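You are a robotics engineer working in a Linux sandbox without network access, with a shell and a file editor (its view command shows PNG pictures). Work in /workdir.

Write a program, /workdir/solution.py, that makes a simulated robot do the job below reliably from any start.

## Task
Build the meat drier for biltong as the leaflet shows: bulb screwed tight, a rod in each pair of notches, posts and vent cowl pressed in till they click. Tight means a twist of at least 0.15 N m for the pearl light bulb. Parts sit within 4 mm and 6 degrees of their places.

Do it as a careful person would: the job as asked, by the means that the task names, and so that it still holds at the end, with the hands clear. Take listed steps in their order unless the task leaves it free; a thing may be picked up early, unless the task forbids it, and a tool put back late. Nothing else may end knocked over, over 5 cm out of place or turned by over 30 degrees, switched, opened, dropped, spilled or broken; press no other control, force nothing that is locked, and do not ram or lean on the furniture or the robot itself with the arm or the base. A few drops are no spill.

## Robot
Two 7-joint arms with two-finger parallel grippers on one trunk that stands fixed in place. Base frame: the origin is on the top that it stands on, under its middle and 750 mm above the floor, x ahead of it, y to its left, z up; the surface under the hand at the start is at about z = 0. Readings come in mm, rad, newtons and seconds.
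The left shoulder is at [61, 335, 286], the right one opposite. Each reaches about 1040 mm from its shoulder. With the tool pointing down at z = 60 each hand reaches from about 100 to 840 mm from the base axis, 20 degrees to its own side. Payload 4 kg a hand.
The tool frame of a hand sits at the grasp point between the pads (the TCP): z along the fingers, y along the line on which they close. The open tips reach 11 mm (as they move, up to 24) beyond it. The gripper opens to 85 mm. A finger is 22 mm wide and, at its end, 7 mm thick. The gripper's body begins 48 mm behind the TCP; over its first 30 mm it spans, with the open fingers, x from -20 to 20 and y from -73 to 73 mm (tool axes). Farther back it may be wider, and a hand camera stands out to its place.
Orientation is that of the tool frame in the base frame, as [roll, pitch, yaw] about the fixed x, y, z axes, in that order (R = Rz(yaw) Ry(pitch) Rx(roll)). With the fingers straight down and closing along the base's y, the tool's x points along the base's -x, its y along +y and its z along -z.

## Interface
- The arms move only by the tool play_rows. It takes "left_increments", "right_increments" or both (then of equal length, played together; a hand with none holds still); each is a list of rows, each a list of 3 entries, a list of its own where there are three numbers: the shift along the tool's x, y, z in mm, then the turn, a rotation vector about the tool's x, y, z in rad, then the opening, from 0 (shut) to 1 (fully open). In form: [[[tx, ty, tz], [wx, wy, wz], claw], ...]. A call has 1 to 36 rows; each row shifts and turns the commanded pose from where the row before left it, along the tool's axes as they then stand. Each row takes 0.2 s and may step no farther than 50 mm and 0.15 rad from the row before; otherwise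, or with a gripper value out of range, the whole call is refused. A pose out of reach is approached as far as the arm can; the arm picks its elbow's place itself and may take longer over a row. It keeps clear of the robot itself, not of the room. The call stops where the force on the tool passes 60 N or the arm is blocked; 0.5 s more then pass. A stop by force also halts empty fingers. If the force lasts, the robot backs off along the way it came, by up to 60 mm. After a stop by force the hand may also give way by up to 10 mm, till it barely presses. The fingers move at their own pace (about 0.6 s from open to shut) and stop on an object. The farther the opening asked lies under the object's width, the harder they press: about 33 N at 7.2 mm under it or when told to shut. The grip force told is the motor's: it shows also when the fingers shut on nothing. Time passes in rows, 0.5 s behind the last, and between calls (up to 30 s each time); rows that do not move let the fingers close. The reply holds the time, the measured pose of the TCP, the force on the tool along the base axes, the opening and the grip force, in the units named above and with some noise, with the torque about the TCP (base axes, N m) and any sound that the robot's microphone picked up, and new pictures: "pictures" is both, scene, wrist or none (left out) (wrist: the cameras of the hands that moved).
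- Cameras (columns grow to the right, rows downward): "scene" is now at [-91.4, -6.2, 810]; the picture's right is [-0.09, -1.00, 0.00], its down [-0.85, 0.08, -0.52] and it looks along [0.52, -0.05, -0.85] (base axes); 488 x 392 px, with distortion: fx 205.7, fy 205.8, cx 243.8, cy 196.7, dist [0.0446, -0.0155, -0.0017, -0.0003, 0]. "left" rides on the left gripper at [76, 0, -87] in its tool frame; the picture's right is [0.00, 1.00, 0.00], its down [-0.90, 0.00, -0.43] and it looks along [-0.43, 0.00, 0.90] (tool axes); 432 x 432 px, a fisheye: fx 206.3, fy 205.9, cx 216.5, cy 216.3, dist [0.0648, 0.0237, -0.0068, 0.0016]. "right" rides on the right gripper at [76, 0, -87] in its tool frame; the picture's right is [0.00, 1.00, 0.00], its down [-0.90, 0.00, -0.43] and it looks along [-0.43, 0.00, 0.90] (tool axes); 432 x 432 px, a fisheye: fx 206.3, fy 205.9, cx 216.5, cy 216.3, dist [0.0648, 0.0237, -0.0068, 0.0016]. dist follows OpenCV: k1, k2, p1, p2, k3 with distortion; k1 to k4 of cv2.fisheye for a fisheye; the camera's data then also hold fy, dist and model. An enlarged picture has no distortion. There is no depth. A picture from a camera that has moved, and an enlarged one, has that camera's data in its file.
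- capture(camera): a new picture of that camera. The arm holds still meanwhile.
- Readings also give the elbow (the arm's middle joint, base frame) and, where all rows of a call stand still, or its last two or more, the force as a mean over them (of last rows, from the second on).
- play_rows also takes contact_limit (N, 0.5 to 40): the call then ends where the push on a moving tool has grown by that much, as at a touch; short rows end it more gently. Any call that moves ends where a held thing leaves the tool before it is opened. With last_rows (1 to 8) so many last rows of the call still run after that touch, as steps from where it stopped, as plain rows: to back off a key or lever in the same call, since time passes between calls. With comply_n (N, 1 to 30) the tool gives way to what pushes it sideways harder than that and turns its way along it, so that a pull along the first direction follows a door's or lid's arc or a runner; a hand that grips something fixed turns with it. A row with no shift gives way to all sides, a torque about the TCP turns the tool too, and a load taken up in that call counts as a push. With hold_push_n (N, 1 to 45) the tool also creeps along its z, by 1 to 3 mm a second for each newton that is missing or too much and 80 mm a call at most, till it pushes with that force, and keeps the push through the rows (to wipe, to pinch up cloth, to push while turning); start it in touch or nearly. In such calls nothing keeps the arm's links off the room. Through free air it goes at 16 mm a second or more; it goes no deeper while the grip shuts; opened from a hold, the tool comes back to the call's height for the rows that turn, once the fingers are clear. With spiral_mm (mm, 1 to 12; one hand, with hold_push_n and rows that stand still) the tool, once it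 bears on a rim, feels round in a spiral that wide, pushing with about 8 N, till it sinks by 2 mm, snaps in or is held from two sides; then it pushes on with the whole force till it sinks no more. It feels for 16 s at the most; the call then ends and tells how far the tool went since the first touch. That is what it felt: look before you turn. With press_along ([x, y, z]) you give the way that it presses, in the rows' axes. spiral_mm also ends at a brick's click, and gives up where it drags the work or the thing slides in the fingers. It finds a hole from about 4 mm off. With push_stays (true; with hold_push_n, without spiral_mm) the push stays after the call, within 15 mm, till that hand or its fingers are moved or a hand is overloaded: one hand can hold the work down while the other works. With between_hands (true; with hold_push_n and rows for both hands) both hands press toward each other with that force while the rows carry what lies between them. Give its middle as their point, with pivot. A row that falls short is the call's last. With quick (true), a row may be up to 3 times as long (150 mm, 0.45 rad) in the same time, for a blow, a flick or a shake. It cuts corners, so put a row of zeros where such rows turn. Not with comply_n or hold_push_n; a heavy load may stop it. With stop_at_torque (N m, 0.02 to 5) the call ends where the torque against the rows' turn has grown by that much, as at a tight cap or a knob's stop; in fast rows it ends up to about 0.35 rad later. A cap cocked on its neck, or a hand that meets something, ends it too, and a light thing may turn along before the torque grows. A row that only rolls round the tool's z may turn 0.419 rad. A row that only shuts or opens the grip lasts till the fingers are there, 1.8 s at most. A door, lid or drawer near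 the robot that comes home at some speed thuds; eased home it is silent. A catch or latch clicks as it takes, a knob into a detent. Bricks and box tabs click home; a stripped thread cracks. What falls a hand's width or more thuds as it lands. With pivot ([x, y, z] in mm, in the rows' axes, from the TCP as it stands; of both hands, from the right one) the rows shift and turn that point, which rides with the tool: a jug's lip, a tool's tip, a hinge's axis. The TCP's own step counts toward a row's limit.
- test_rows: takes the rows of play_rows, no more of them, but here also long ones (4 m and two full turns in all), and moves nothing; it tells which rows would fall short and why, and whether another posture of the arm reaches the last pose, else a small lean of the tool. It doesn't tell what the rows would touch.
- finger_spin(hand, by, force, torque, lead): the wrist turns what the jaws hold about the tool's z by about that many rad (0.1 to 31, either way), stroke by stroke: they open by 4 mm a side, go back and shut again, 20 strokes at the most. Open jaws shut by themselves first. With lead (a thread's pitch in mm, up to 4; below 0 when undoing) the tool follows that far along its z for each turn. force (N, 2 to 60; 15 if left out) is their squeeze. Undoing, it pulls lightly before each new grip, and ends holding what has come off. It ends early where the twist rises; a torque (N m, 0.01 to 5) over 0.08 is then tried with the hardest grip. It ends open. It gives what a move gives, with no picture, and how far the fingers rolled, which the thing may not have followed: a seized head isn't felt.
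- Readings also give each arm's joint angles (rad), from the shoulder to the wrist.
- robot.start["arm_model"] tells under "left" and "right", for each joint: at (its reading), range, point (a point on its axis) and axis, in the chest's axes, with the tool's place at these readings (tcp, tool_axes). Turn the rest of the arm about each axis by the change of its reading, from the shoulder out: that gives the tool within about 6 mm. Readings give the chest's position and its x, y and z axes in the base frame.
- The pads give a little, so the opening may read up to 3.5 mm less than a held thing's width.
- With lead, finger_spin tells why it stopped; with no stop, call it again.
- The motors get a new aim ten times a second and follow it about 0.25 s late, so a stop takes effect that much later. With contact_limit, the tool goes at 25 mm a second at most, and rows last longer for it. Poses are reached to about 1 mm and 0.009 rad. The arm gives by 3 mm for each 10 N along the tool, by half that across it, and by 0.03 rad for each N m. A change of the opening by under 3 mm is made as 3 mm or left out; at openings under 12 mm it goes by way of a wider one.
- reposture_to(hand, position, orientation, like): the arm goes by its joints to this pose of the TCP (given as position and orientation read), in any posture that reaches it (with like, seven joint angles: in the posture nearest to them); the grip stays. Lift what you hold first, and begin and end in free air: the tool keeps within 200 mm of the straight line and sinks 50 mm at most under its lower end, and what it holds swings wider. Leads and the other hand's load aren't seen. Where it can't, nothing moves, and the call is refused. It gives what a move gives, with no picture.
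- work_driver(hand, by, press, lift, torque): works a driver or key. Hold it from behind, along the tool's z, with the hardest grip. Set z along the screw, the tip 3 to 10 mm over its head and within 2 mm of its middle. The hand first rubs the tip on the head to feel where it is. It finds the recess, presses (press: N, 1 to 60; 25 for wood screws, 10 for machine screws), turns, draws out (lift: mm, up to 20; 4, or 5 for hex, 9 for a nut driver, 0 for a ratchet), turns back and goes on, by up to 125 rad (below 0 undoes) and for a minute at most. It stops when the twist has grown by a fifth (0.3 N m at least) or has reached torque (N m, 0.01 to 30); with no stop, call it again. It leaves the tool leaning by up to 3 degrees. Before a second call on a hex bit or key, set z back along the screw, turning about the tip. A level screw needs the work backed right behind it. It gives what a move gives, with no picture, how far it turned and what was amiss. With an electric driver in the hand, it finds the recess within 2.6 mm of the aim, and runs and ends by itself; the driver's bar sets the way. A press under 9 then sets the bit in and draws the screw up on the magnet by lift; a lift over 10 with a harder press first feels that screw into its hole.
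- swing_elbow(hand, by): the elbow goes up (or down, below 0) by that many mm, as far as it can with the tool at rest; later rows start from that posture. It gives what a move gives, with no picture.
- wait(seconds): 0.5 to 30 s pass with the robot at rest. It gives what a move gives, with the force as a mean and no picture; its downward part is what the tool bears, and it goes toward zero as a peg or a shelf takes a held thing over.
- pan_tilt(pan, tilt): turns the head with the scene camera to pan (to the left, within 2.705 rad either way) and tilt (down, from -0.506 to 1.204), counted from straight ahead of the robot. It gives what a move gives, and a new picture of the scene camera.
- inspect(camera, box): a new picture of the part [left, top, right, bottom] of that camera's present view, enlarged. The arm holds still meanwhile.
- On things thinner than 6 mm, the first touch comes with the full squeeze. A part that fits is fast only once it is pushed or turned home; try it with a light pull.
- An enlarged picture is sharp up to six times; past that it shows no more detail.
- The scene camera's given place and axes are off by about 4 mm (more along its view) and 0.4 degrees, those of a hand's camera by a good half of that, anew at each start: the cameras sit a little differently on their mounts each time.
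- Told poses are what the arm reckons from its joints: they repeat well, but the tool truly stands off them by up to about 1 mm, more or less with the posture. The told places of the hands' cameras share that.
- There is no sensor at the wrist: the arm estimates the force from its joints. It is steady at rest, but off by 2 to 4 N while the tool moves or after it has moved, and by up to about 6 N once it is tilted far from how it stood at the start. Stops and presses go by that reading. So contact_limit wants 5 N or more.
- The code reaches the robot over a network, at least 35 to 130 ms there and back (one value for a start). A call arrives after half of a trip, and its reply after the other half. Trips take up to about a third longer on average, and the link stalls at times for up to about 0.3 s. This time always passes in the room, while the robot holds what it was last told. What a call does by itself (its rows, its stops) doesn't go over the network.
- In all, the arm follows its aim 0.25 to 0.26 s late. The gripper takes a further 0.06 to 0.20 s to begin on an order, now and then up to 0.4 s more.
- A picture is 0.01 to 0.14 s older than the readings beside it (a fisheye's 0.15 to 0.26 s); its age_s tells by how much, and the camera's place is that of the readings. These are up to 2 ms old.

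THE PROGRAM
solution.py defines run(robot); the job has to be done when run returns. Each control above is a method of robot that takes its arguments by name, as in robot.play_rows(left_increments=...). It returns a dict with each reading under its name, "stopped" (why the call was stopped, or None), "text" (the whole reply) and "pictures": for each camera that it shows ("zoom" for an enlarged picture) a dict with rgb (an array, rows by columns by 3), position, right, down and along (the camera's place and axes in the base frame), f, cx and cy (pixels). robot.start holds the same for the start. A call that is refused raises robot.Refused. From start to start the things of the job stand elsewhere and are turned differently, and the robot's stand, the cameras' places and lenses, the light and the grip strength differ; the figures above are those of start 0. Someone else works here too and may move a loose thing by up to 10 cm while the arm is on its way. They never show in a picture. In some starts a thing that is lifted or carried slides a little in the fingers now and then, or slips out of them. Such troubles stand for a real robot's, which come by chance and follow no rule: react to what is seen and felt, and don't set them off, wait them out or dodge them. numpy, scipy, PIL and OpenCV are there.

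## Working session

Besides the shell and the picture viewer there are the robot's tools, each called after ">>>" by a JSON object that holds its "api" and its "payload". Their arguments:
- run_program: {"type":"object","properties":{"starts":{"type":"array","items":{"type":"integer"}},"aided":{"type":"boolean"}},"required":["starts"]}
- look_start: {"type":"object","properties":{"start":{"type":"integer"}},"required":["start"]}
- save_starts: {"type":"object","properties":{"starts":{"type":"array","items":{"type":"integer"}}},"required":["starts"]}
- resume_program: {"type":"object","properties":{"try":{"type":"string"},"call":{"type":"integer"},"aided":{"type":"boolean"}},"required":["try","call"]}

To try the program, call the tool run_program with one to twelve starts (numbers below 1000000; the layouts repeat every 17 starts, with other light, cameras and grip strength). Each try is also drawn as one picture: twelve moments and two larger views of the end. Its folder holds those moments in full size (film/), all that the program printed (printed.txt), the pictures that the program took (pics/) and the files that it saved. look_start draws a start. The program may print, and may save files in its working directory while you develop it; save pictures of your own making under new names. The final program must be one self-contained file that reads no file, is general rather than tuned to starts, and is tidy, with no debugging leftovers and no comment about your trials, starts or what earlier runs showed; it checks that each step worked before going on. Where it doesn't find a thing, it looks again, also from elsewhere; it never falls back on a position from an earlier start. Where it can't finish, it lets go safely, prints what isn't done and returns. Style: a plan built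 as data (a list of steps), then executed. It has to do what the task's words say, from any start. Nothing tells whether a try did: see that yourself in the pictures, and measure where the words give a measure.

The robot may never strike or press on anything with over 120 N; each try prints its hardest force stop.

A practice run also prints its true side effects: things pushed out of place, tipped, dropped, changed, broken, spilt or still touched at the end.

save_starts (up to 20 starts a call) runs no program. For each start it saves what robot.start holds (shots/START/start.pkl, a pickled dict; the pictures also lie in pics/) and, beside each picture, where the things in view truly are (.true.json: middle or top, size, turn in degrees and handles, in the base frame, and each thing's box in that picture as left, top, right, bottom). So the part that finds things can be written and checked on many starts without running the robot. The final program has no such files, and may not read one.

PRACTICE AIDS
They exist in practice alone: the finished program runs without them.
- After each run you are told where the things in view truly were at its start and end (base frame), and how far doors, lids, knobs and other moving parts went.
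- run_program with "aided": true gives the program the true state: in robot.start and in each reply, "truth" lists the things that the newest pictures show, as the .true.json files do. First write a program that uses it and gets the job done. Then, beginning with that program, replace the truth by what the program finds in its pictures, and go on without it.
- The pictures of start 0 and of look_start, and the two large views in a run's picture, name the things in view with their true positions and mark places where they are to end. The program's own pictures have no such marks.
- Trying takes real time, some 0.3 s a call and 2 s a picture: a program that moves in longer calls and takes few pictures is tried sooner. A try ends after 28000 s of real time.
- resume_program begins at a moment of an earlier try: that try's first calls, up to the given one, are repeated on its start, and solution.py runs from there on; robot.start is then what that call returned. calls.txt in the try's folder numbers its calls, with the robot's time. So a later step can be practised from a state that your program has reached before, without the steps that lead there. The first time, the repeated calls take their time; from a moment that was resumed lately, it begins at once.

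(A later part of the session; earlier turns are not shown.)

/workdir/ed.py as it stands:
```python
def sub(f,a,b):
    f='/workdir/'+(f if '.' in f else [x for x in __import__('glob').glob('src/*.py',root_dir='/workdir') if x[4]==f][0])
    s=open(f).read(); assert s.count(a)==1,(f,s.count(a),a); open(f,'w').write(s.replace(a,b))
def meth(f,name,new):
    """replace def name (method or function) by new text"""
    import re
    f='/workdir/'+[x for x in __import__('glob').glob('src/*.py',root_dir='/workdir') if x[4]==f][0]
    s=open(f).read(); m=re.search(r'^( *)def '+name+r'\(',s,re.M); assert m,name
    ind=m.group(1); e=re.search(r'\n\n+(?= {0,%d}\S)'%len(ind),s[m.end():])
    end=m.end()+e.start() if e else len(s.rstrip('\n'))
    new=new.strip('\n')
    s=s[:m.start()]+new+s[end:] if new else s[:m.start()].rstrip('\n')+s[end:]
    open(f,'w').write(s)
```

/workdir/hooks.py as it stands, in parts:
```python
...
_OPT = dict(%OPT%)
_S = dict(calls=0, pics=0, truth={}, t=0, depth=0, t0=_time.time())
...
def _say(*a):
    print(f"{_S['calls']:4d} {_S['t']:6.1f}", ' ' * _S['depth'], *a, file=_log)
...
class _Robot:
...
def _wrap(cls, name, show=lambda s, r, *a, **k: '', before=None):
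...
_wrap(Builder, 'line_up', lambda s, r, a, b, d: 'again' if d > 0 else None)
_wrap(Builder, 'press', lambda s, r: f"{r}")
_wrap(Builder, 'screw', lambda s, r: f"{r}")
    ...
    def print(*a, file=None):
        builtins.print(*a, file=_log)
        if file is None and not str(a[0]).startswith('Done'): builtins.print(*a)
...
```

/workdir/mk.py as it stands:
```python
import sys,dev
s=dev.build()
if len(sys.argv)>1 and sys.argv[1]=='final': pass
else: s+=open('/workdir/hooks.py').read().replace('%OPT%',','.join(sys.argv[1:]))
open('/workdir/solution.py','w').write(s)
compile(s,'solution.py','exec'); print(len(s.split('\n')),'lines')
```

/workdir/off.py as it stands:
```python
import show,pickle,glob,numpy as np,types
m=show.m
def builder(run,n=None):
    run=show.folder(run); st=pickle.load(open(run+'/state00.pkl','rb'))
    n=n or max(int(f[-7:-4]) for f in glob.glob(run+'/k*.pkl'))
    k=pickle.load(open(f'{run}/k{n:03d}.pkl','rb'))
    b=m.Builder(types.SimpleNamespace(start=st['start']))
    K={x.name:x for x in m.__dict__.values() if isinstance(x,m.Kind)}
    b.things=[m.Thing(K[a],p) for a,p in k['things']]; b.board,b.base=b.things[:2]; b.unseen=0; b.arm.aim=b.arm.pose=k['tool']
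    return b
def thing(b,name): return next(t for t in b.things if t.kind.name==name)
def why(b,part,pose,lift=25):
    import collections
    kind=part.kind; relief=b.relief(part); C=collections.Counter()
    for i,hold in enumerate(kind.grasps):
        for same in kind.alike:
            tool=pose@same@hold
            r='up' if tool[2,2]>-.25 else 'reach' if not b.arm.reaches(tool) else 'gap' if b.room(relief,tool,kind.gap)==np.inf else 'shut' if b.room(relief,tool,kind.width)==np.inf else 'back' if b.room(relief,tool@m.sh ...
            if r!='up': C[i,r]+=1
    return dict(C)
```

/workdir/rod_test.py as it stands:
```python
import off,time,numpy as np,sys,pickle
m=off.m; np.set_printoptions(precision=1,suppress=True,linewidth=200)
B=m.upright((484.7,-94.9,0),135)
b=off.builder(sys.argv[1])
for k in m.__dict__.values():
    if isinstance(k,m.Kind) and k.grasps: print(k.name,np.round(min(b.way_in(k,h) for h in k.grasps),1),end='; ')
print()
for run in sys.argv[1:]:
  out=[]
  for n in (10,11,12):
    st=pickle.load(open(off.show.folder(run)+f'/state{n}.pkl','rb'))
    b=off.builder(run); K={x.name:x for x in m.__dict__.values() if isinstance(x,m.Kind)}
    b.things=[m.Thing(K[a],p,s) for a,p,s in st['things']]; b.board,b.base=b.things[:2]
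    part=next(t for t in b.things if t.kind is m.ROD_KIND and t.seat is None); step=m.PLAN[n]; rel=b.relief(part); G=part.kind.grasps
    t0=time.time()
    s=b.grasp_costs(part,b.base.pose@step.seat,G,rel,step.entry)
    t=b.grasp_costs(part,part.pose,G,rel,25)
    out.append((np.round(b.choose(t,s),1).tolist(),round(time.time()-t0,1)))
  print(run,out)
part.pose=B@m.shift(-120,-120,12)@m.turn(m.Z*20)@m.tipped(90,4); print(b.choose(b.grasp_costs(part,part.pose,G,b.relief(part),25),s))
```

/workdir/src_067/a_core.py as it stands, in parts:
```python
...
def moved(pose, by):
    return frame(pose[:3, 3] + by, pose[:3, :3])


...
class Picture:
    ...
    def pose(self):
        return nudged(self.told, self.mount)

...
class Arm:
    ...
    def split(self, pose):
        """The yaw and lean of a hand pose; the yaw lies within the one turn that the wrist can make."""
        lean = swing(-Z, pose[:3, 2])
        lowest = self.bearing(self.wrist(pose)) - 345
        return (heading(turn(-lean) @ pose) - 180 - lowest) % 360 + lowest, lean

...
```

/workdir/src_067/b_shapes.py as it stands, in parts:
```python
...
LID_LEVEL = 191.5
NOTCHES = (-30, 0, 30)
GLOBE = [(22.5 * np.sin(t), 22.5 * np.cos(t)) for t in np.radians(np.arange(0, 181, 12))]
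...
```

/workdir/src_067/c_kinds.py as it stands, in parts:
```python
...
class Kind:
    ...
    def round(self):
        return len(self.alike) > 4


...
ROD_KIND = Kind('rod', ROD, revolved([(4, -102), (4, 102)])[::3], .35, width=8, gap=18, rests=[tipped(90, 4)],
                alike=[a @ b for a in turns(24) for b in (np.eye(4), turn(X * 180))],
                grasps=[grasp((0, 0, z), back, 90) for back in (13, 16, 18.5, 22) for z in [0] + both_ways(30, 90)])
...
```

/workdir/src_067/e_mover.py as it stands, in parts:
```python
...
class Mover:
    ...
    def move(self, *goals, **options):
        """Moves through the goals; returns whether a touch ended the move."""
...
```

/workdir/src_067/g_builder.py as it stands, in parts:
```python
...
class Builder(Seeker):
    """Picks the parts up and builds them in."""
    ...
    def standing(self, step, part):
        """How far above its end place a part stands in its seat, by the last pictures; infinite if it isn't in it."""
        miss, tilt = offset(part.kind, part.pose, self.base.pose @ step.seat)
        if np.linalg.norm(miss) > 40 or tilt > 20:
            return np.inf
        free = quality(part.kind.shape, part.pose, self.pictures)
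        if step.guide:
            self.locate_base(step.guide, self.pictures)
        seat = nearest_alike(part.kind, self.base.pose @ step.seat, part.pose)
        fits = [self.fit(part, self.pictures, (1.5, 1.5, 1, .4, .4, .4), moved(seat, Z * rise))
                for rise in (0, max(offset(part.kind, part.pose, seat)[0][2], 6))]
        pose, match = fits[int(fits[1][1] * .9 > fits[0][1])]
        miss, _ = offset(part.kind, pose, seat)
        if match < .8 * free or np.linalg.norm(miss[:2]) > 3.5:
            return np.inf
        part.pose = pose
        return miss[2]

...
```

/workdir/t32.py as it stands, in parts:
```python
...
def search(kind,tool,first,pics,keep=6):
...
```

```bash
cd /workdir && python3 - <<'EOF'
import glob,re,numpy as np,collections
D=collections.defaultdict(list)
for f in glob.glob('runs/06[06]_*/log.txt')+glob.glob('runs/05[79]_*/log.txt'):
    for l in open(f):
        g=re.search(r'DONE (.*) miss \[(.*)\] tilt ([\d.]+)',l)
        if g: v=np.array(g[2].split(),float); D[re.sub(r' \d','',g[1])].append((np.hypot(*v[:2]),float(g[3])))
for k,v in D.items(): v=np.array(v); print(k,len(v),'xy top3',np.sort(v[:,0])[-3:].round(1),'tilt max',v[:,1].max())
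EOF
cat > /tmp/e.py <<'EOF'
from ed import *
sub('b', "NOTCHES = (-30, 0, 30)", "NOTCHES = (-32, 0, 32)")
sub('g', "np.linalg.norm(miss[:2]) > 3.5:", "np.linalg.norm(miss[:2]) > 3:")
sub('hooks.py', "_wrap(Builder, 'press',", """if _OPT.get('rodoff'):
    _line = Builder.line_up
    def _lined(s, step, same, attempt):
        _line(s, step, same, attempt)
        if step.kind is ROD_KIND and 'rod 1' not in step.words and not _S.get(step.words):
            _S[step.words] = 1; _say('FAULT rod set off'); s.move(moved(s.arm.aim, s.base.pose[:3, 0] * _OPT['rodoff']), rest=1)
    Builder.line_up = _lined
_wrap(Builder, 'press',""")
EOF
PYTHONPATH=. python3 /tmp/e.py; python3 rod_test.py 066_start403 066_start401 066_start410 066_start427 066_start413 | tail -6; python3 mk.py rodoff=4.5
```

```text
screw in the bulb 43 xy top3 [0.5 0.5 0.6] tilt max 0.3
set the guard over the bulb 42 xy top3 [1.  1.  1.1] tilt max 0.3
press in post 164 xy top3 [1.  1.4 1.6] tilt max 0.4
slide in end panel 82 xy top3 [1.3 1.3 1.4] tilt max 0.3
slide in clear pane 82 xy top3 [1.3 1.4 1.6] tilt max 0.3
lay rod in its notches 123 xy top3 [2.2 2.2 2.5] tilt max 0.6
set the lid on the posts 41 xy top3 [1.4 1.4 1.6] tilt max 0.3
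press in the vent cowl 41 xy top3 [0.9 0.9 0.9] tilt max 0.4
066_start403 [([4.1, 15.0, 27.0, 23.0], 0.3), ([0.3, 0.0, 25.0, 25.0], 0.3), ([2.2, 0.0, 25.0, 27.0], 0.2)]
066_start401 [([4.2, 15.0, 27.0, 23.0], 0.2), ([1.1, 0.0, 25.0, 25.0], 0.3), ([2.3, 0.0, 25.0, 27.0], 0.2)]
066_start410 [([4.5, 7.0, 27.0, 22.0], 0.3), ([0.8, 1.0, 24.0, 25.0], 0.3), ([2.3, 0.0, 25.0, 26.0], 0.2)]
066_start427 [([4.1, 14.0, 27.0, 22.0], 0.3), ([0.4, 0.0, 25.0, 24.0], 0.3), ([2.2, 0.0, 25.0, 26.0], 0.3)]
066_start413 [([4.2, 15.0, 27.0, 23.0], 0.3), ([0.4, 0.0, 25.0, 25.0], 0.3), ([2.2, 0.0, 25.0, 27.0], 0.3)]
(np.float64(9.3806381317874), np.int64(21), np.int64(25), np.int64(27))
2093 lines
```

```bash
cd /workdir && ls && cat mk.py && cat hooks.py && wc -l src/* solution.py && diff -r src src_067
```

```text
__pycache__
aside_test.py
cal2.py
cal_test.py
dev.py
e1.py
e2.py
e3.py
e40.py
e41.py
e42.py
ed.py
ev.py
exp1.py
exp2.py
flip_test.py
hooks.py
lg.sh
lib0.py
lib1.py
lk.py
measure.py
mk.py
mont.py
mounts.pkl
notch_test.py
o1.txt
o2.txt
odd.py
off.py
pads_test.py
pics
rep.py
rod_test.py
runs
s1.pkl
s1.txt
s2.pkl
s2.txt
s3.pkl
shots
show.py
solution.py
solution_067.py
src
src_031
src_039
src_049
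src_053
src_056
src_066
src_067
start0
stock_test.py
swing_stat.py
t1.py
t10.py
t11.py
t12.py
t13.py
t14.py
t15.py
t16.py
t17.py
t18.py
t19.py
t2.py
t20.py
t21.py
t22.py
t23.py
t24.py
t25.py
t26.py
t27.py
t28.py
t3.py
t30.py
t31.py
t32.py
t33.py
t34.py
t35.py
t36.py
t37.py
t38.py
t39.py
t4.py
t40.py
t41.py
t5.py
t6.py
t7.py
t8.py
t9.py
tools.py
v
v1.py
v2.py
wrist.py
x_band.py
import sys,dev
s=dev.build()
if len(sys.argv)>1 and sys.argv[1]=='final': pass
else: s+=open('/workdir/hooks.py').read().replace('%OPT%',','.join(sys.argv[1:]))
open('/workdir/solution.py','w').write(s)
compile(s,'solution.py','exec'); print(len(s.split('\n')),'lines')

# ======== development hooks
import sys as _sys, time as _time, pickle as _pickle, os as _os, traceback as _tb
np.set_printoptions(precision=1, suppress=True, linewidth=200)
_OPT = dict(%OPT%)
_S = dict(calls=0, pics=0, truth={}, t=0, depth=0, t0=_time.time())
_log = None
def _say(*a):
    print(f"{_S['calls']:4d} {_S['t']:6.1f}", ' ' * _S['depth'], *a, file=_log)
_B = upright((484.7, -94.9, 0), 135)
def _uv(p): return apply(inverse(_B), p)
def _pose(p): return f"{_uv(p[:3,3])} z{np.round(inverse(_B)[:3,:3]@p[:3,2],2).tolist()} h{heading(p)-135:.1f}"
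_NAMES = {'bulb':'pearl light bulb','guard':'bulb guard','post':'corner post','end panel':'end panel','pane':'clear side pane','rod':'hanging rod','lid':'drier lid','cowl':'vent cowl','base':'drier base'}
def _err(kind, pose):
    T = _S['truth'].get(_NAMES.get(kind.name))
    if not T: return ''
    c = apply(pose, (kind.body.min(0) + kind.body.max(0)) / 2)
    t = min(T, key=lambda t: np.linalg.norm(c - t['centre']))
    return f"ERR{inverse(_B)[:3,:3]@(c - t['centre'])} tilt{t.get('tilt')}"
class _Robot:
    def __init__(s, r): s.r = r; s.start = r.start; s.Refused = r.Refused
    def __getattr__(s, n):
        def f(**k):
            _fault(k)
            r = getattr(s.r, n)(**k); _S['calls'] += 1; _S['t'] = r.get('t', _S['t'])
            if r.get('truth'):
                T = {}
                for t in r['truth']: T.setdefault(t['name'], []).append(t)
                b = _S.get('builder'); seen = _S.setdefault('seen', {})
                for name, ts in T.items():
                    for t in ts:
                        c = np.array(t['centre']); old = seen.setdefault(name, [])
                        if not any(np.linalg.norm(c - o) < 4 for o in old):
                            mine = b and _S.get('busy') and _NAMES.get(_S['busy']) == name
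                            if old and not mine and len(old) >= {'corner post': 4, 'end panel': 2, 'clear side pane': 2, 'hanging rod': 3}.get(name, 1):
                                o = min(old, key=lambda o: np.linalg.norm(c - o)); _say('MOVED', name, _uv(o), '->', _uv(c))
                            old.append(c)
                _S['truth'].update(T)
            if n not in ('capture', 'inspect'):
                text = r['text']; heard = [l for l in text.split('\n') if 'heard' in l or 'rolled' in l or 'strokes' in l or 'short' in l]
                opts = {a: b for a, b in k.items() if 'increments' not in a and a not in ('hand','position','orientation','like')}
                rows = len(k.get('right_increments', []))
                if _OPT.get('moves', 1) or r['stopped'] or heard:
                    _say('.', n[:4], rows, opts or '', _uv(r['right_position']), 'w%.1f' % r['right_grip_width'], 'F', np.round(r['right_wrist_force']).astype(int).tolist(), 'J', np.round(r['right_joint angles'], 1).tolist(), (r['stopped'] or '').replace('the force on the tool changed by as much as was asked', 'TOUCH')[:90], *heard)
            return r
        return f
def _wrap(cls, name, show=lambda s, r, *a, **k: '', before=None):
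    old = getattr(cls, name)
    def new(s, *a, **k):
        if before: _say('>', name, before(s, *a, **k))
        _S['depth'] += 1; t = _time.process_time()
        try: r = old(s, *a, **k)
        finally: _S['depth'] -= 1
        x = show(s, r, *a, **k)
        if x is not None: _say('<', name, x, '(%.0fs)' % (_time.process_time() - t))
        return r
    setattr(cls, name, new)
def _taken(s, r, *a, **k):
    _S['pics'] += 1; r.number = _S['pics']
    if _OPT.get('keep', 1):
        d = dict(r.data); d['rgb'] = cv2.imencode('.jpg', d['rgb'], [cv2.IMWRITE_JPEG_QUALITY, 95])[1]
        _pickle.dump(dict(data=d, mount=r.mount.copy(), boxes=r.arm_boxes, tool=s.arm.pose, truth=_S['truth'], things=[(t.kind.name, t.pose) for t in s.things]), open(f'k{r.number:03d}.pkl', 'wb'))
_wrap(Seeker, 'take', _taken)
def _fitted(s, r, thing, pictures, doubt, pose=None, pivot=None, shape=None):
    sn = next(n for n, v in globals().items() if v is (shape or thing.kind.shape))
    _pickle.dump(dict(call=_S['calls'], shape=sn, kind=thing.kind.name, guess=thing.pose if pose is None else pose, pose=r[0], q=r[1], doubt=doubt, pivot=pivot, pics=[p.number for p in pictures], mounts=[p.mount.copy() for p in pictures]), open('fits.pkl', 'ab'))
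    _S['fits'] = _S.get('fits', 0) + 1
    return f"#{_S['fits']-1} {sn} q{r[1]:.2f} {_pose(r[0])} {_err(thing.kind, r[0])}"
_wrap(Seeker, 'fit', _fitted)
_wrap(Seeker, 'calibrate', lambda s, r, *a: f"{np.round(s.lenses['right'].mount,2).tolist()} {_pose(s.base.pose)}")
_wrap(Seeker, 'sight_in', lambda s, r: f"{np.round(s.lenses['scene'].mount,2).tolist()}")
_wrap(Seeker, 'detect', lambda s, r, t, *a: f"{t.kind.name} {len(r)} " + (f"{_pose(r[0])} {_err(t.kind, r[0])}" if r else ''))
_wrap(Seeker, 'seek', before=lambda s, t: t.kind.name)
_wrap(Builder, 'choose', lambda s, r, *a: str(np.round(r, 1).tolist()))
def _looked(s, r, pictures=(), doubt=1):
    b = s.held.kind.body; d = np.linalg.norm(apply(r, b) - apply(s.grip, b), axis=1).max()
    _pickle.dump(dict(call=_S['calls'], kind=s.held.kind.name, tool=s.arm.pose, old=s.grip, new=r, width=s.arm.width, fit=_S['fits'] - 1, doubt=doubt, truth=_S['truth'].get(_NAMES[s.held.kind.name])), open('looks.pkl', 'ab'))
    return f"check_grip {'SLID' if d > 6 else ''} grip {r[:3,3]} {turn_of(r @ s.held.kind.grasps[0])} {_err(s.held.kind, s.arm.pose @ r)}"
_wrap(Builder, 'look_at_grip', _looked)
_go = Arm.go
def _going(s, *goals, **k):
    start = s.aim; r = _go(s, *goals, **k)
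    if r and 'passed its limit' in str(r):
        _say('WAY', [(np.round(_uv(g[:3, 3])).tolist(), round(s.split(g)[0])) for g in (start,) + goals], s.reply['text'])
    return r
Arm.go = _going
if _OPT.get('chunk'):
    _rows = _Robot.__getattr__
    def _play(s, right_increments=None, **k):
        f = _rows(s, 'play_rows'); b = _S.get('builder')
        if not (b and b.held and k.get('contact_limit') in (10, 15)): return f(right_increments=right_increments, **k)
        n = _OPT['chunk']
        for i in range(0, len(right_increments), n):
            r = f(right_increments=right_increments[i:i + n], pictures='scene', **k)
            for t in r.get('truth', []):
                if t['name'] == _NAMES[b.held.kind.name] and np.linalg.norm((np.array(t['centre']) - r['right_position'])[:2]) < 90:
                    _say('   TRUE', _uv(t['centre']), {a: v for a, v in t.items() if a not in ('name', 'centre', 'box', 'size', 'handles')})
            if r['stopped']: break
        return r
    _Robot.play_rows = _play
if _OPT.get('drop'):
    _rows2 = _Robot.__getattr__
    def _play2(s, right_increments=None, **k):
        f = _rows2(s, 'play_rows'); b = _S.get('builder')
        if right_increments is None: return f(**k)
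        if b and b.held and k.get('contact_limit') == 10 and b.held.kind.name in _OPT.get('on', b.held.kind.name):
            left = _S.setdefault('legs', {}); key = id(b.held); n = len(right_increments) - 1
            i = left.setdefault(key, int(_dice.integers(*_OPT['drop']))); left[key] -= n
            if 0 <= i < n and b.hovering(b.held.kind, b.held.pose) < 70:
                if i:
                    r = f(right_increments=right_increments[:i], **k)
                    if r['stopped']: return r
                z = [0, 0, 0]; f(right_increments=[[z, z, (b.held.kind.width + 3) / 85], [z, z, right_increments[0][2]], [z, z, right_increments[0][2]]])
                _say('FAULT drop in row', i); right_increments = right_increments[i:]
                r = f(right_increments=right_increments, pictures='scene', **k)
                for t in r.get('truth', []):
                    if t['name'] == _NAMES[b.held.kind.name] and np.linalg.norm((np.array(t['centre']) - r['right_position'])[:2]) < 90:
                        _say('   TRUE', _uv(t['centre']), {a: v for a, v in t.items() if a not in ('name', 'centre', 'box', 'size', 'handles')})
                return r
        return f(right_increments=right_increments, **k)
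    _Robot.play_rows = _play2
_init = Builder.__init__
def _keep(s, robot): _S['builder'] = s; _init(s, robot)
Builder.__init__ = _keep
_dice = np.random.default_rng(int(_time.time()))
def _fault(k):
    b = _S.get('builder'); rows = k.get('right_increments')
    if not (_OPT.get('faults') and b and b.held and rows and len(rows) > 1 and 'hold_push_n' not in k): return
    if b.held.kind.name not in _OPT.get('on', b.held.kind.name) or b.hovering(b.held.kind, b.held.pose) > 70: return
    if np.linalg.norm(np.sum([r[0] for r in rows], 0)) < 10 or rows[0][0][2] > 1.5 and abs(rows[0][0][0]) < .5: return
    if _dice.random() < _OPT['faults']:
        i = _dice.integers(len(rows) - 1); rows[i][2] = (b.held.kind.width + 1.5) / 85
        if _OPT.get('gape') and _S.setdefault('gapes', 0) < _OPT['gape'] and len(rows) > 10:
            _S['gapes'] += 1; i = _OPT.get('row', 4)
            for r in rows[i:i + 4]: r[2] = (b.held.kind.width + 12) / 85
        elif _OPT.get('gape'): rows[i][2] = rows[i - 1][2]; return
        _say('FAULT in row', i, 'of', len(rows))
_wrap(Builder, 'insert', lambda s, r, step, *a: f"height {s.height(step):.1f}", lambda s, *a: '')
_wrap(Builder, 'standing', lambda s, r, *a: None if r == np.inf else f'{r:.1f}')
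_wrap(Builder, 'line_up', lambda s, r, a, b, d: 'again' if d > 0 else None)
if _OPT.get('rodoff'):
    _line = Builder.line_up
    def _lined(s, step, same, attempt):
        _line(s, step, same, attempt)
        if step.kind is ROD_KIND and 'rod 1' not in step.words and not _S.get(step.words):
            _S[step.words] = 1; _say('FAULT rod set off'); s.move(moved(s.arm.aim, s.base.pose[:3, 0] * _OPT['rodoff']), rest=1)
    Builder.line_up = _lined
_wrap(Builder, 'press', lambda s, r: f"{r}")
_wrap(Builder, 'screw', lambda s, r: f"{r}")
_wrap(Builder, 'push_home', lambda s, r, p: f"{r}", lambda *a: '')
if _OPT.get('nopress'): Builder.press = lambda s: False
for _n in ('pick', 'bring', 'release', 'recover', 'put_aside', 'nudge', 'set_down'): _wrap(Builder, _n, lambda *a, **k: None, lambda *a, **k: '')
def _state(s):
    return dict(things=[(t.kind.name, t.pose, t.seat) for t in s.things], mounts={c: l.mount for c, l in s.lenses.items()}, hand_camera=s.hand_camera, lenses={c: l.data for c, l in s.lenses.items()}, aim=s.arm.aim, opening=s.arm.opening, start=s.robot.start, calls=_S['calls'])
_wrap(Builder, 'pane_depth', lambda s, r: f'{r:.0f}')
_move = Builder.move
def _moving(s, *a, **k):
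    if s.held: _S['busy'] = s.held.kind.name
    return _move(s, *a, **k)
Builder.move = _moving
def _begin(s, step):
    _S['busy'] = None
    n = [p is step for p in PLAN].index(True)
    if n in _OPT.get('jolt', ()):
        c = s.base.pose[:3, 3]; J = shift(*c) @ upright(_B[:3, :3] @ (30, -70, 0), 12) @ shift(*-c)
        for t in s.things:
            if t is s.base or t.seat is not None: t.pose = J @ t.pose
    _pickle.dump(dict(_state(s), step=n), open(f'state{n:02d}.pkl', 'wb'))
    return f"==================== {n} {step.words} real {_time.time()-_S['t0']:.0f}s"
def _built(s, r, step):
    p = [t for t in s.things if t.seat is step.seat][0]; m, t = offset(p.kind, p.pose, s.base.pose @ step.seat)
    return f"DONE {step.words} miss {m} tilt {t:.1f}"
_wrap(Builder, 'build', _built, _begin)
def _traced(name):
    old = getattr(Builder, name)
    def new(s, *a):
        try: return old(s, *a)
        except (Trouble, Lost): raise
        except Exception: print(_tb.format_exc()); raise
    setattr(Builder, name, new)
for _n in ('build', 'find_all', 'get_ready'): _traced(_n)
_run = run
def run(robot):
    global _log, print, PLAN
    _log = open('log.txt', 'w', buffering=1)
    robot = _Robot(robot)
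    import builtins
    def print(*a, file=None):
        builtins.print(*a, file=_log)
        if file is None and not str(a[0]).startswith('Done'): builtins.print(*a)
    try:
        if _OPT.get('resume'):
            st = _pickle.load(open(_OPT['resume'], 'rb')); now = robot.start; robot.start = st['start']; _S['calls'] = st['calls']
            def ready(s):
                kinds = {k.name: k for k in globals().values() if isinstance(k, Kind)}
                s.things = [Thing(kinds[n], p, seat) for n, p, seat in st['things']]
                s.board, s.base = s.things[:2]; s.unseen = 0
                for c in s.lenses: s.lenses[c].mount[:] = st['mounts'][c]
                s.arm.read(robot.wait(seconds=.5)); s.arm.aim = s.arm.pose; s.arm.opening = st['opening']
                if _OPT.get('lying'): next(t for t in s.things if t.kind is POST_KIND).pose = _B @ shift(156, -66, 49)
            Builder.get_ready = ready; Builder.find_all = lambda s: None
            old = Builder.build
            Builder.build = lambda s, step: old(s, step) if [p is step for p in PLAN].index(True) >= st['step'] else None
        if _OPT.get('until') is not None: PLAN = PLAN[:_OPT['until']]
        _run(robot)
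    except Exception:
        print(_tb.format_exc())
    print(f"real {_time.time()-_S['t0']:.0f}s cpu {_time.process_time():.0f}s calls {_S['calls']} pics {_S['pics']} mem {__import__('resource').getrusage(0).ru_maxrss//1024}")
   306 src/a_core.py
   379 src/b_shapes.py
   131 src/c_kinds.py
   139 src/d_relief.py
    57 src/e_mover.py
   305 src/f_seeker.py
   523 src/g_builder.py
    30 src/h_plan.py
  2092 solution.py
  3962 total
diff -r src/b_shapes.py src_067/b_shapes.py
141c141
< NOTCHES = (-32, 0, 32)
---
> NOTCHES = (-30, 0, 30)
diff -r src/g_builder.py src_067/g_builder.py
471c471
<         if match < .8 * free or np.linalg.norm(miss[:2]) > 3:
---
>         if match < .8 * free or np.linalg.norm(miss[:2]) > 3.5:
```

>>> {"api": "run_program", "payload": {"starts": [602,430,431,432], "aided": true}}

```text
start 602: the program ran to its end; ended at 1318 s after 836 calls; force stops 0; side effects: none; picture: runs/068_start602/film.png
truly, at the start (base frame, mm): bulb guard middle [614.0, -359.0, 59.0], turned -66.0 degrees; end panel middle [285.0, 19.0, 111.0], turned 135.0 degrees; clear side pane middle [203.0, 101.0, 111.0], turned 135.0 degrees; end panel middle [246.0, 58.0, 111.0], turned 135.0 degrees; clear side pane middle [161.0, 143.0, 111.0], turned 135.0 degrees; hanging rod middle [527.0, -52.0, 28.0], turned 135.0 degrees; hanging rod middle [557.0, -22.0, 28.0], turned 135.0 degrees; hanging rod middle [587.0, 7.0, 28.0], turned 135.0 degrees; drier lid middle [732.0, -272.0, 29.0], turned 135.0 degrees; pearl light bulb middle [527.0, -314.0, 47.0], turned 135.0 degrees; corner post middle [410.0, 156.0, 121.0], turned 135.0 degrees; corner post middle [370.0, 195.0, 121.0], turned 135.0 degrees; corner post middle [331.0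, 235.0, 121.0], turned 135.0 degrees; corner post middle [291.0, 274.0, 121.0], turned 135.0 degrees; vent cowl middle [691.0, -464.0, 28.0], turned -1.0 degrees; meat drier leaflet middle [424.0, -454.0, 133.0], turned 133.0 degrees
truly, at the end (base frame, mm): bulb guard middle [439.0, -141.0, 87.0], turned -64.0 degrees; end panel middle [376.0, -77.0, 139.0], turned 135.0 degrees; clear side pane middle [397.0, -184.0, 139.0], turned -135.0 degrees; end panel middle [502.0, -205.0, 139.0], turned 135.0 degrees; clear side pane middle [482.0, -100.0, 139.0], turned -135.0 degrees; hanging rod middle [462.0, -119.0, 218.0], turned 135.0 degrees; hanging rod middle [437.0, -138.0, 218.0], turned 134.0 degrees; hanging rod middle [414.0, -160.0, 218.0], turned 135.0 degrees; drier lid middle [440.0, -140.0, 248.0], turned 135.0 degrees; pearl light bulb middle [439.0, -141.0, 83.0], turned 138.0 degrees; corner post middle [545.0, -163.0, 131.0], turned 135.0 degrees; corner post middle [460.0, -247.0, 131.0], turned 135.0 degrees; corner post middle [418.0, -35.0, 131.0], turned 135.0 degrees; corner post middle [333.0, -119.0, 131.0], turned 135.0 degrees; vent cowl middle [440.0, -140.0, 270.0], turned 2.0 degrees; meat drier leaflet middle [424.0, -454.0, 133.0], turned 133.0 degrees
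set the guard over the bulb: the guard does not show where it was
real 1120s cpu 207s calls 836 pics 428 mem 293

start 430: the program ran to its end; ended at 1585 s after 972 calls; force stops 0; side effects: none; picture: runs/068_start430/film.png
truly, at the start (base frame, mm): bulb guard middle [608.0, -405.0, 59.0], turned 45.0 degrees; end panel middle [285.0, 19.0, 111.0], turned 135.0 degrees; clear side pane middle [203.0, 101.0, 111.0], turned 135.0 degrees; end panel middle [246.0, 58.0, 111.0], turned 135.0 degrees; clear side pane middle [161.0, 143.0, 111.0], turned 135.0 degrees; hanging rod middle [527.0, -52.0, 28.0], turned 135.0 degrees; hanging rod middle [557.0, -22.0, 28.0], turned 135.0 degrees; hanging rod middle [587.0, 7.0, 28.0], turned 135.0 degrees; drier lid middle [732.0, -272.0, 29.0], turned 135.0 degrees; pearl light bulb middle [569.0, -352.0, 31.0], turned -94.0 degrees; corner post middle [410.0, 156.0, 121.0], turned 135.0 degrees; corner post middle [370.0, 195.0, 121.0], turned 135.0 degrees; corner post middle [331.0, 235.0, 121.0], turned 135.0 degrees; corner post middle [291.0, 274.0, 121.0], turned 135.0 degrees; vent cowl middle [740.0, -483.0, 22.0], turned -52.0 degrees; meat drier leaflet middle [436.0, -474.0, 133.0], turned 140.0 degrees
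truly, at the end (base frame, mm): bulb guard middle [439.0, -140.0, 87.0], turned 46.0 degrees; end panel middle [375.0, -76.0, 139.0], turned 135.0 degrees; clear side pane middle [397.0, -182.0, 139.0], turned 45.0 degrees; end panel middle [503.0, -204.0, 139.0], turned 135.0 degrees; clear side pane middle [481.0, -97.0, 139.0], turned -135.0 degrees; hanging rod middle [462.0, -117.0, 218.0], turned 135.0 degrees; hanging rod middle [436.0, -136.0, 218.0], turned 135.0 degrees; hanging rod middle [418.0, -164.0, 218.0], turned 135.0 degrees; drier lid middle [439.0, -140.0, 248.0], turned 135.0 degrees; pearl light bulb middle [439.0, -141.0, 83.0], turned 0.0 degrees; corner post middle [545.0, -162.0, 131.0], turned 135.0 degrees; corner post middle [460.0, -247.0, 131.0], turned 135.0 degrees; corner post middle [418.0, -34.0, 131.0], turned 135.0 degrees; corner post middle [333.0, -119.0, 131.0], turned 135.0 degrees; vent cowl middle [439.0, -140.0, 270.0], turned -101.0 degrees; drier base middle [439.0, -141.0, 40.0], turned 135.0 degrees
press in the vent cowl: the cowl slipped out of the fingers
real 1320s cpu 267s calls 972 pics 480 mem 293

start 431: the program ran to its end; ended at 1428 s after 897 calls; force stops 0; side effects: none; picture: runs/068_start431/film.png
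truly, at the start (base frame, mm): bulb guard middle [608.0, -393.0, 59.0], turned -54.0 degrees; end panel middle [285.0, 19.0, 111.0], turned 135.0 degrees; clear side pane middle [203.0, 101.0, 111.0], turned 135.0 degrees; end panel middle [246.0, 58.0, 111.0], turned 135.0 degrees; clear side pane middle [161.0, 143.0, 111.0], turned 135.0 degrees; hanging rod middle [527.0, -52.0, 28.0], turned 135.0 degrees; hanging rod middle [557.0, -22.0, 28.0], turned 135.0 degrees; hanging rod middle [587.0, 7.0, 28.0], turned 135.0 degrees; drier lid middle [732.0, -272.0, 29.0], turned 135.0 degrees; pearl light bulb middle [552.0, -276.0, 31.0], turned -62.0 degrees; corner post middle [410.0, 156.0, 121.0], turned 135.0 degrees; corner post middle [370.0, 195.0, 121.0], turned 135.0 degrees; corner post middle [331.0, 235.0, 121.0], turned 135.0 degrees; corner post middle [291.0, 274.0, 121.0], turned 135.0 degrees; vent cowl middle [702.0, -463.0, 28.0], turned 49.0 degrees; meat drier leaflet middle [433.0, -447.0, 133.0], turned 135.0 degrees
truly, at the end (base frame, mm): bulb guard middle [439.0, -141.0, 87.0], turned -48.0 degrees; end panel middle [375.0, -77.0, 139.0], turned 134.0 degrees; clear side pane middle [397.0, -184.0, 139.0], turned -136.0 degrees; end panel middle [501.0, -206.0, 139.0], turned 134.0 degrees; clear side pane middle [481.0, -98.0, 139.0], turned -136.0 degrees; hanging rod middle [460.0, -120.0, 218.0], turned 135.0 degrees; hanging rod middle [438.0, -142.0, 218.0], turned 135.0 degrees; hanging rod middle [416.0, -164.0, 218.0], turned 134.0 degrees; drier lid middle [439.0, -142.0, 248.0], turned 134.0 degrees; pearl light bulb middle [438.0, -141.0, 83.0], turned -76.0 degrees; corner post middle [544.0, -164.0, 131.0], turned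 134.0 degrees; corner post middle [458.0, -248.0, 131.0], turned 134.0 degrees; corner post middle [418.0, -35.0, 131.0], turned 134.0 degrees; corner post middle [333.0, -119.0, 131.0], turned 134.0 degrees; vent cowl middle [439.0, -142.0, 270.0], turned 47.0 degrees; meat drier leaflet middle [433.0, -447.0, 133.0], turned 135.0 degrees
real 1179s cpu 214s calls 897 pics 452 mem 293

start 432: the program ran to its end; ended at 1318 s after 852 calls; force stops 0; side effects: none; picture: runs/068_start432/film.png
truly, at the start (base frame, mm): bulb guard middle [614.0, -359.0, 59.0], turned -66.0 degrees; end panel middle [285.0, 19.0, 111.0], turned 135.0 degrees; clear side pane middle [203.0, 101.0, 111.0], turned 135.0 degrees; end panel middle [246.0, 58.0, 111.0], turned 135.0 degrees; clear side pane middle [161.0, 143.0, 111.0], turned 135.0 degrees; hanging rod middle [527.0, -52.0, 28.0], turned 135.0 degrees; hanging rod middle [557.0, -22.0, 28.0], turned 135.0 degrees; hanging rod middle [587.0, 7.0, 28.0], turned 135.0 degrees; drier lid middle [732.0, -272.0, 29.0], turned 135.0 degrees; pearl light bulb middle [527.0, -314.0, 47.0], turned 135.0 degrees; corner post middle [410.0, 156.0, 121.0], turned 135.0 degrees; corner post middle [370.0, 195.0, 121.0], turned 135.0 degrees; corner post middle [331.0, 235.0, 121.0], turned 135.0 degrees; corner post middle [291.0, 274.0, 121.0], turned 135.0 degrees; vent cowl middle [691.0, -464.0, 28.0], turned -1.0 degrees; meat drier leaflet middle [424.0, -454.0, 133.0], turned 133.0 degrees
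truly, at the end (base frame, mm): bulb guard middle [440.0, -141.0, 87.0], turned -65.0 degrees; end panel middle [375.0, -77.0, 139.0], turned 135.0 degrees; clear side pane middle [396.0, -182.0, 139.0], turned -135.0 degrees; end panel middle [502.0, -205.0, 139.0], turned 135.0 degrees; clear side pane middle [481.0, -99.0, 139.0], turned -135.0 degrees; hanging rod middle [462.0, -118.0, 218.0], turned 135.0 degrees; hanging rod middle [436.0, -138.0, 218.0], turned 135.0 degrees; hanging rod middle [416.0, -164.0, 218.0], turned 135.0 degrees; drier lid middle [439.0, -140.0, 248.0], turned 135.0 degrees; pearl light bulb middle [439.0, -141.0, 83.0], turned 140.0 degrees; corner post middle [545.0, -163.0, 131.0], turned 135.0 degrees; corner post middle [459.0, -247.0, 131.0], turned 134.0 degrees; corner post middle [418.0, -35.0, 131.0], turned 134.0 degrees; corner post middle [333.0, -119.0, 131.0], turned 135.0 degrees; vent cowl middle [439.0, -140.0, 270.0], turned 2.0 degrees; meat drier leaflet middle [424.0, -454.0, 133.0], turned 133.0 degrees
real 1128s cpu 203s calls 852 pics 432 mem 293
```

```bash
cd /workdir && cat lg.sh; python3 rep.py 068 1500; for s in 602 430 431 432; do echo == $s; grep -n -E "FAULT|DONE lay|DONE.*rod|standing|= 1[0-9] |lay rod|rod" runs/068_start$s/log.txt | grep -v "fit #" | head -40; done
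```

```text
#!/bin/bash
# lg.sh run [from-pattern] [to-pattern]: the log without plain moves
f=$(ls -d /workdir/runs/$1*|head -1)/log.txt
sed -n "/${2:-build}/,/${3:-NEVER}/p" $f | grep -v "${NO:-NEVER}" | grep -v "\. play [0-9]*  \[.*\] $" | sed -E 's/ \([0-9]s\)//; s/ +/ /g; s/J \[[^]]*\] //; s/\(right hand\)//; s/; the com.*//; s/ tilt0$//; s/z\[-?0.0, -?0.0, 1.0\]/up/; s/^ ?([0-9]+) [0-9.]+ /\1 /; s/contact_limit/cl/' | cut -c1-150
068_start430 done 15 0:aside,repick | 7:slid | 8:slid,E[3,1,7],slid,E[3,1,-4],E[4,1,-4],E[3,1,-5],slid,E[2,1,7],E[1,1,7],E[2,1,6],slid | 9:E[1,4,0],E[1,4,0],E[0,4,0],slid,E[1,1,5],E[2,1,6] | 11:FAULT | 12:FAULT,reach,repick,reach | 14:seek,aside,repick,E[-2,4,1],slid,thud,"the cowl slipped out of the fingers",seek,repick
068_start431 done 15 11:FAULT,repick | 12:FAULT,reach,repick,reach,reach
068_start432 done 15 5:slid | 7:slid | 9:E[-2,0,5],E[0,1,4],E[0,1,5] | 11:FAULT | 12:FAULT,reach,repick,reach,reach
068_start602 done 15 1:MOVED guard,"the guard does not show where it was",seek,repick | 8:E[-1,-1,4],slid,E[0,-2,6] | 11:FAULT | 12:FAULT,reach
== 602
143:  93  215.8   < standing 0.9 (0s)
268: 170  313.4   < standing -0.5 (0s)
372: 213  381.6   < standing 0.1 (0s)
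458: 253  456.0   < standing -0.3 (0s)
542: 291  523.7   < standing -0.1 (0s)
627: 330  596.0   < standing -1.1 (0s)
711: 368  655.0   < standing -0.2 (0s)
839: 422  752.6   < standing -0.4 (0s)
1021: 515  857.4   < standing -0.4 (0s)
1203: 608  970.0   < standing 0.0 (0s)
1206: 608  970.0  > build ==================== 10 lay rod 1 in its notches real 837s
1257: 643 1027.6   < standing -0.5 (0s)
1258: 643 1027.6  < build DONE lay rod 1 in its notches miss [-0.2 -0.4 -0.5] tilt 0.1 (5s)
1259:Done: lay rod 1 in its notches
1260: 643 1027.6  > build ==================== 11 lay rod 2 in its notches real 880s
1316: 677 1077.1    FAULT rod set off
1331: 686 1090.1   < standing -1.2 (0s)
1332: 686 1090.1  < build DONE lay rod 2 in its notches miss [-2.1  2.  -1.2] tilt 0.3 (7s)
1333:Done: lay rod 2 in its notches
1334: 686 1090.1  > build ==================== 12 lay rod 3 in its notches real 933s
1391: 724 1142.5    FAULT rod set off
1406: 733 1155.9   < standing 2.1 (0s)
1407: 733 1155.9  < build DONE lay rod 3 in its notches miss [-0.6 -0.2  2.1] tilt 0.2 (6s)
1408:Done: lay rod 3 in its notches
1409: 733 1155.9  > build ==================== 13 set the lid on the posts real 991s
1478: 780 1232.8   < standing 0.2 (0s)
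1481: 780 1232.8  > build ==================== 14 press in the vent cowl real 1056s
1551: 826 1301.1   < standing -0.6 (0s)
1566: 835 1316.8   < standing -1.8 (0s)
== 430
320: 141  231.0   < standing 8.2 (0s)
344: 156  308.2   < standing 1.4 (0s)
438: 215  380.3   < standing -0.5 (0s)
542: 259  451.6   < standing 0.0 (0s)
628: 299  530.7   < standing -0.1 (0s)
711: 337  597.9   < standing 0.1 (0s)
796: 376  670.9   < standing 1.0 (0s)
882: 416  733.7   < standing 0.1 (0s)
1011: 471  835.8   < standing 0.1 (0s)
1204: 569  950.6   < standing -0.7 (0s)
1397: 665 1074.2   < standing -0.3 (0s)
1400: 665 1074.2  > build ==================== 10 lay rod 1 in its notches real 965s
1449: 699 1132.2   < standing -0.8 (0s)
1450: 699 1132.2  < build DONE lay rod 1 in its notches miss [ 0.5  0.8 -0.8] tilt 0.2 (4s)
1451:Done: lay rod 1 in its notches
1452: 699 1132.2  > build ==================== 11 lay rod 2 in its notches real 1013s
1503: 733 1182.9    FAULT rod set off
1517: 742 1196.2   < standing -0.6 (0s)
1518: 742 1196.2  < build DONE lay rod 2 in its notches miss [-0.3  0.9 -0.6] tilt 0.1 (6s)
1519:Done: lay rod 2 in its notches
1520: 742 1196.2  > build ==================== 12 lay rod 3 in its notches real 1066s
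1579: 782 1252.1    FAULT rod set off
1623: 812 1299.5   < standing -0.3 (0s)
1624: 812 1299.5  < build DONE lay rod 3 in its notches miss [ 1.6 -0.6 -0.3] tilt 0.5 (9s)
1625:Done: lay rod 3 in its notches
1626: 812 1299.5  > build ==================== 13 set the lid on the posts real 1136s
1696: 860 1381.6   < standing -0.6 (0s)
1699: 860 1381.6  > build ==================== 14 press in the vent cowl real 1190s
1969: 971 1583.6   < standing -0.4 (0s)
== 431
173: 100  171.0   < standing 8.5 (0s)
198: 116  253.8   < standing 1.4 (0s)
288: 173  322.6   < standing -0.2 (0s)
393: 217  394.1   < standing 0.6 (0s)
478: 257  474.4   < standing 0.5 (0s)
563: 295  544.4   < standing 0.4 (0s)
649: 335  622.2   < standing 1.2 (0s)
737: 377  685.7   < standing 0.3 (0s)
865: 431  784.2   < standing 0.0 (0s)
1068: 533  900.4   < standing -1.0 (0s)
1246: 622 1010.0   < standing 0.6 (0s)
1249: 622 1010.0  > build ==================== 10 lay rod 1 in its notches real 865s
1303: 659 1069.4   < standing -1.0 (0s)
1304: 659 1069.4  < build DONE lay rod 1 in its notches miss [ 0.2  0.7 -1. ] tilt 0.2 (5s)
1305:Done: lay rod 1 in its notches
1306: 659 1069.4  > build ==================== 11 lay rod 2 in its notches real 913s
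1357: 693 1119.7    FAULT rod set off
1401: 723 1162.3   < standing -0.5 (0s)
1402: 723 1162.3  < build DONE lay rod 2 in its notches miss [-0.  -0.3 -0.5] tilt 0.2 (8s)
1403:Done: lay rod 2 in its notches
1404: 723 1162.3  > build ==================== 12 lay rod 3 in its notches real 989s
1462: 762 1217.1    FAULT rod set off
1511: 797 1268.4   < standing -1.0 (0s)
1512: 797 1268.4  < build DONE lay rod 3 in its notches miss [ 0.6 -0.6 -1. ] tilt 0.2 (8s)
1513:Done: lay rod 3 in its notches
1514: 797 1268.4  > build ==================== 13 set the lid on the posts real 1072s
1587: 846 1347.9   < standing -0.6 (0s)
1590: 846 1347.9  > build ==================== 14 press in the vent cowl real 1128s
1664: 896 1426.1   < standing 0.1 (0s)
== 432
137:  89  212.4   < standing 1.6 (0s)
231: 148  277.8   < standing -0.3 (0s)
337: 193  347.4   < standing 0.3 (0s)
423: 232  423.7   < standing 0.3 (0s)
505: 271  489.7   < standing 0.2 (0s)
604: 316  567.2   < standing 0.3 (0s)
691: 357  629.2   < standing 0.3 (0s)
829: 414  727.8   < standing 0.0 (0s)
1022: 512  834.5   < standing -0.2 (0s)
1191: 598  944.4   < standing 0.7 (0s)
1194: 598  944.4  > build ==================== 10 lay rod 1 in its notches real 822s
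1251: 638 1005.3   < standing -1.0 (0s)
1252: 638 1005.3  < build DONE lay rod 1 in its notches miss [ 0.2  0.2 -1. ] tilt 0.1 (5s)
1253:Done: lay rod 1 in its notches
1254: 638 1005.3  > build ==================== 11 lay rod 2 in its notches real 870s
1312: 677 1057.2    FAULT rod set off
1326: 686 1070.4   < standing -0.2 (0s)
1327: 686 1070.4  < build DONE lay rod 2 in its notches miss [-0.   0.1 -0.2] tilt 0.2 (6s)
1328:Done: lay rod 2 in its notches
1329: 686 1070.4  > build ==================== 12 lay rod 3 in its notches real 926s
1386: 724 1122.3    FAULT rod set off
1430: 754 1167.0   < standing -1.2 (0s)
1431: 754 1167.0  < build DONE lay rod 3 in its notches miss [-0.2 -0.4 -1.2] tilt 0.5 (9s)
1432:Done: lay rod 3 in its notches
1433: 754 1167.0  > build ==================== 13 set the lid on the posts real 1009s
1507: 804 1247.3   < standing -0.6 (0s)
1510: 804 1247.3  > build ==================== 14 press in the vent cowl real 1074s
1581: 851 1316.5   < standing 0.0 (0s)
```

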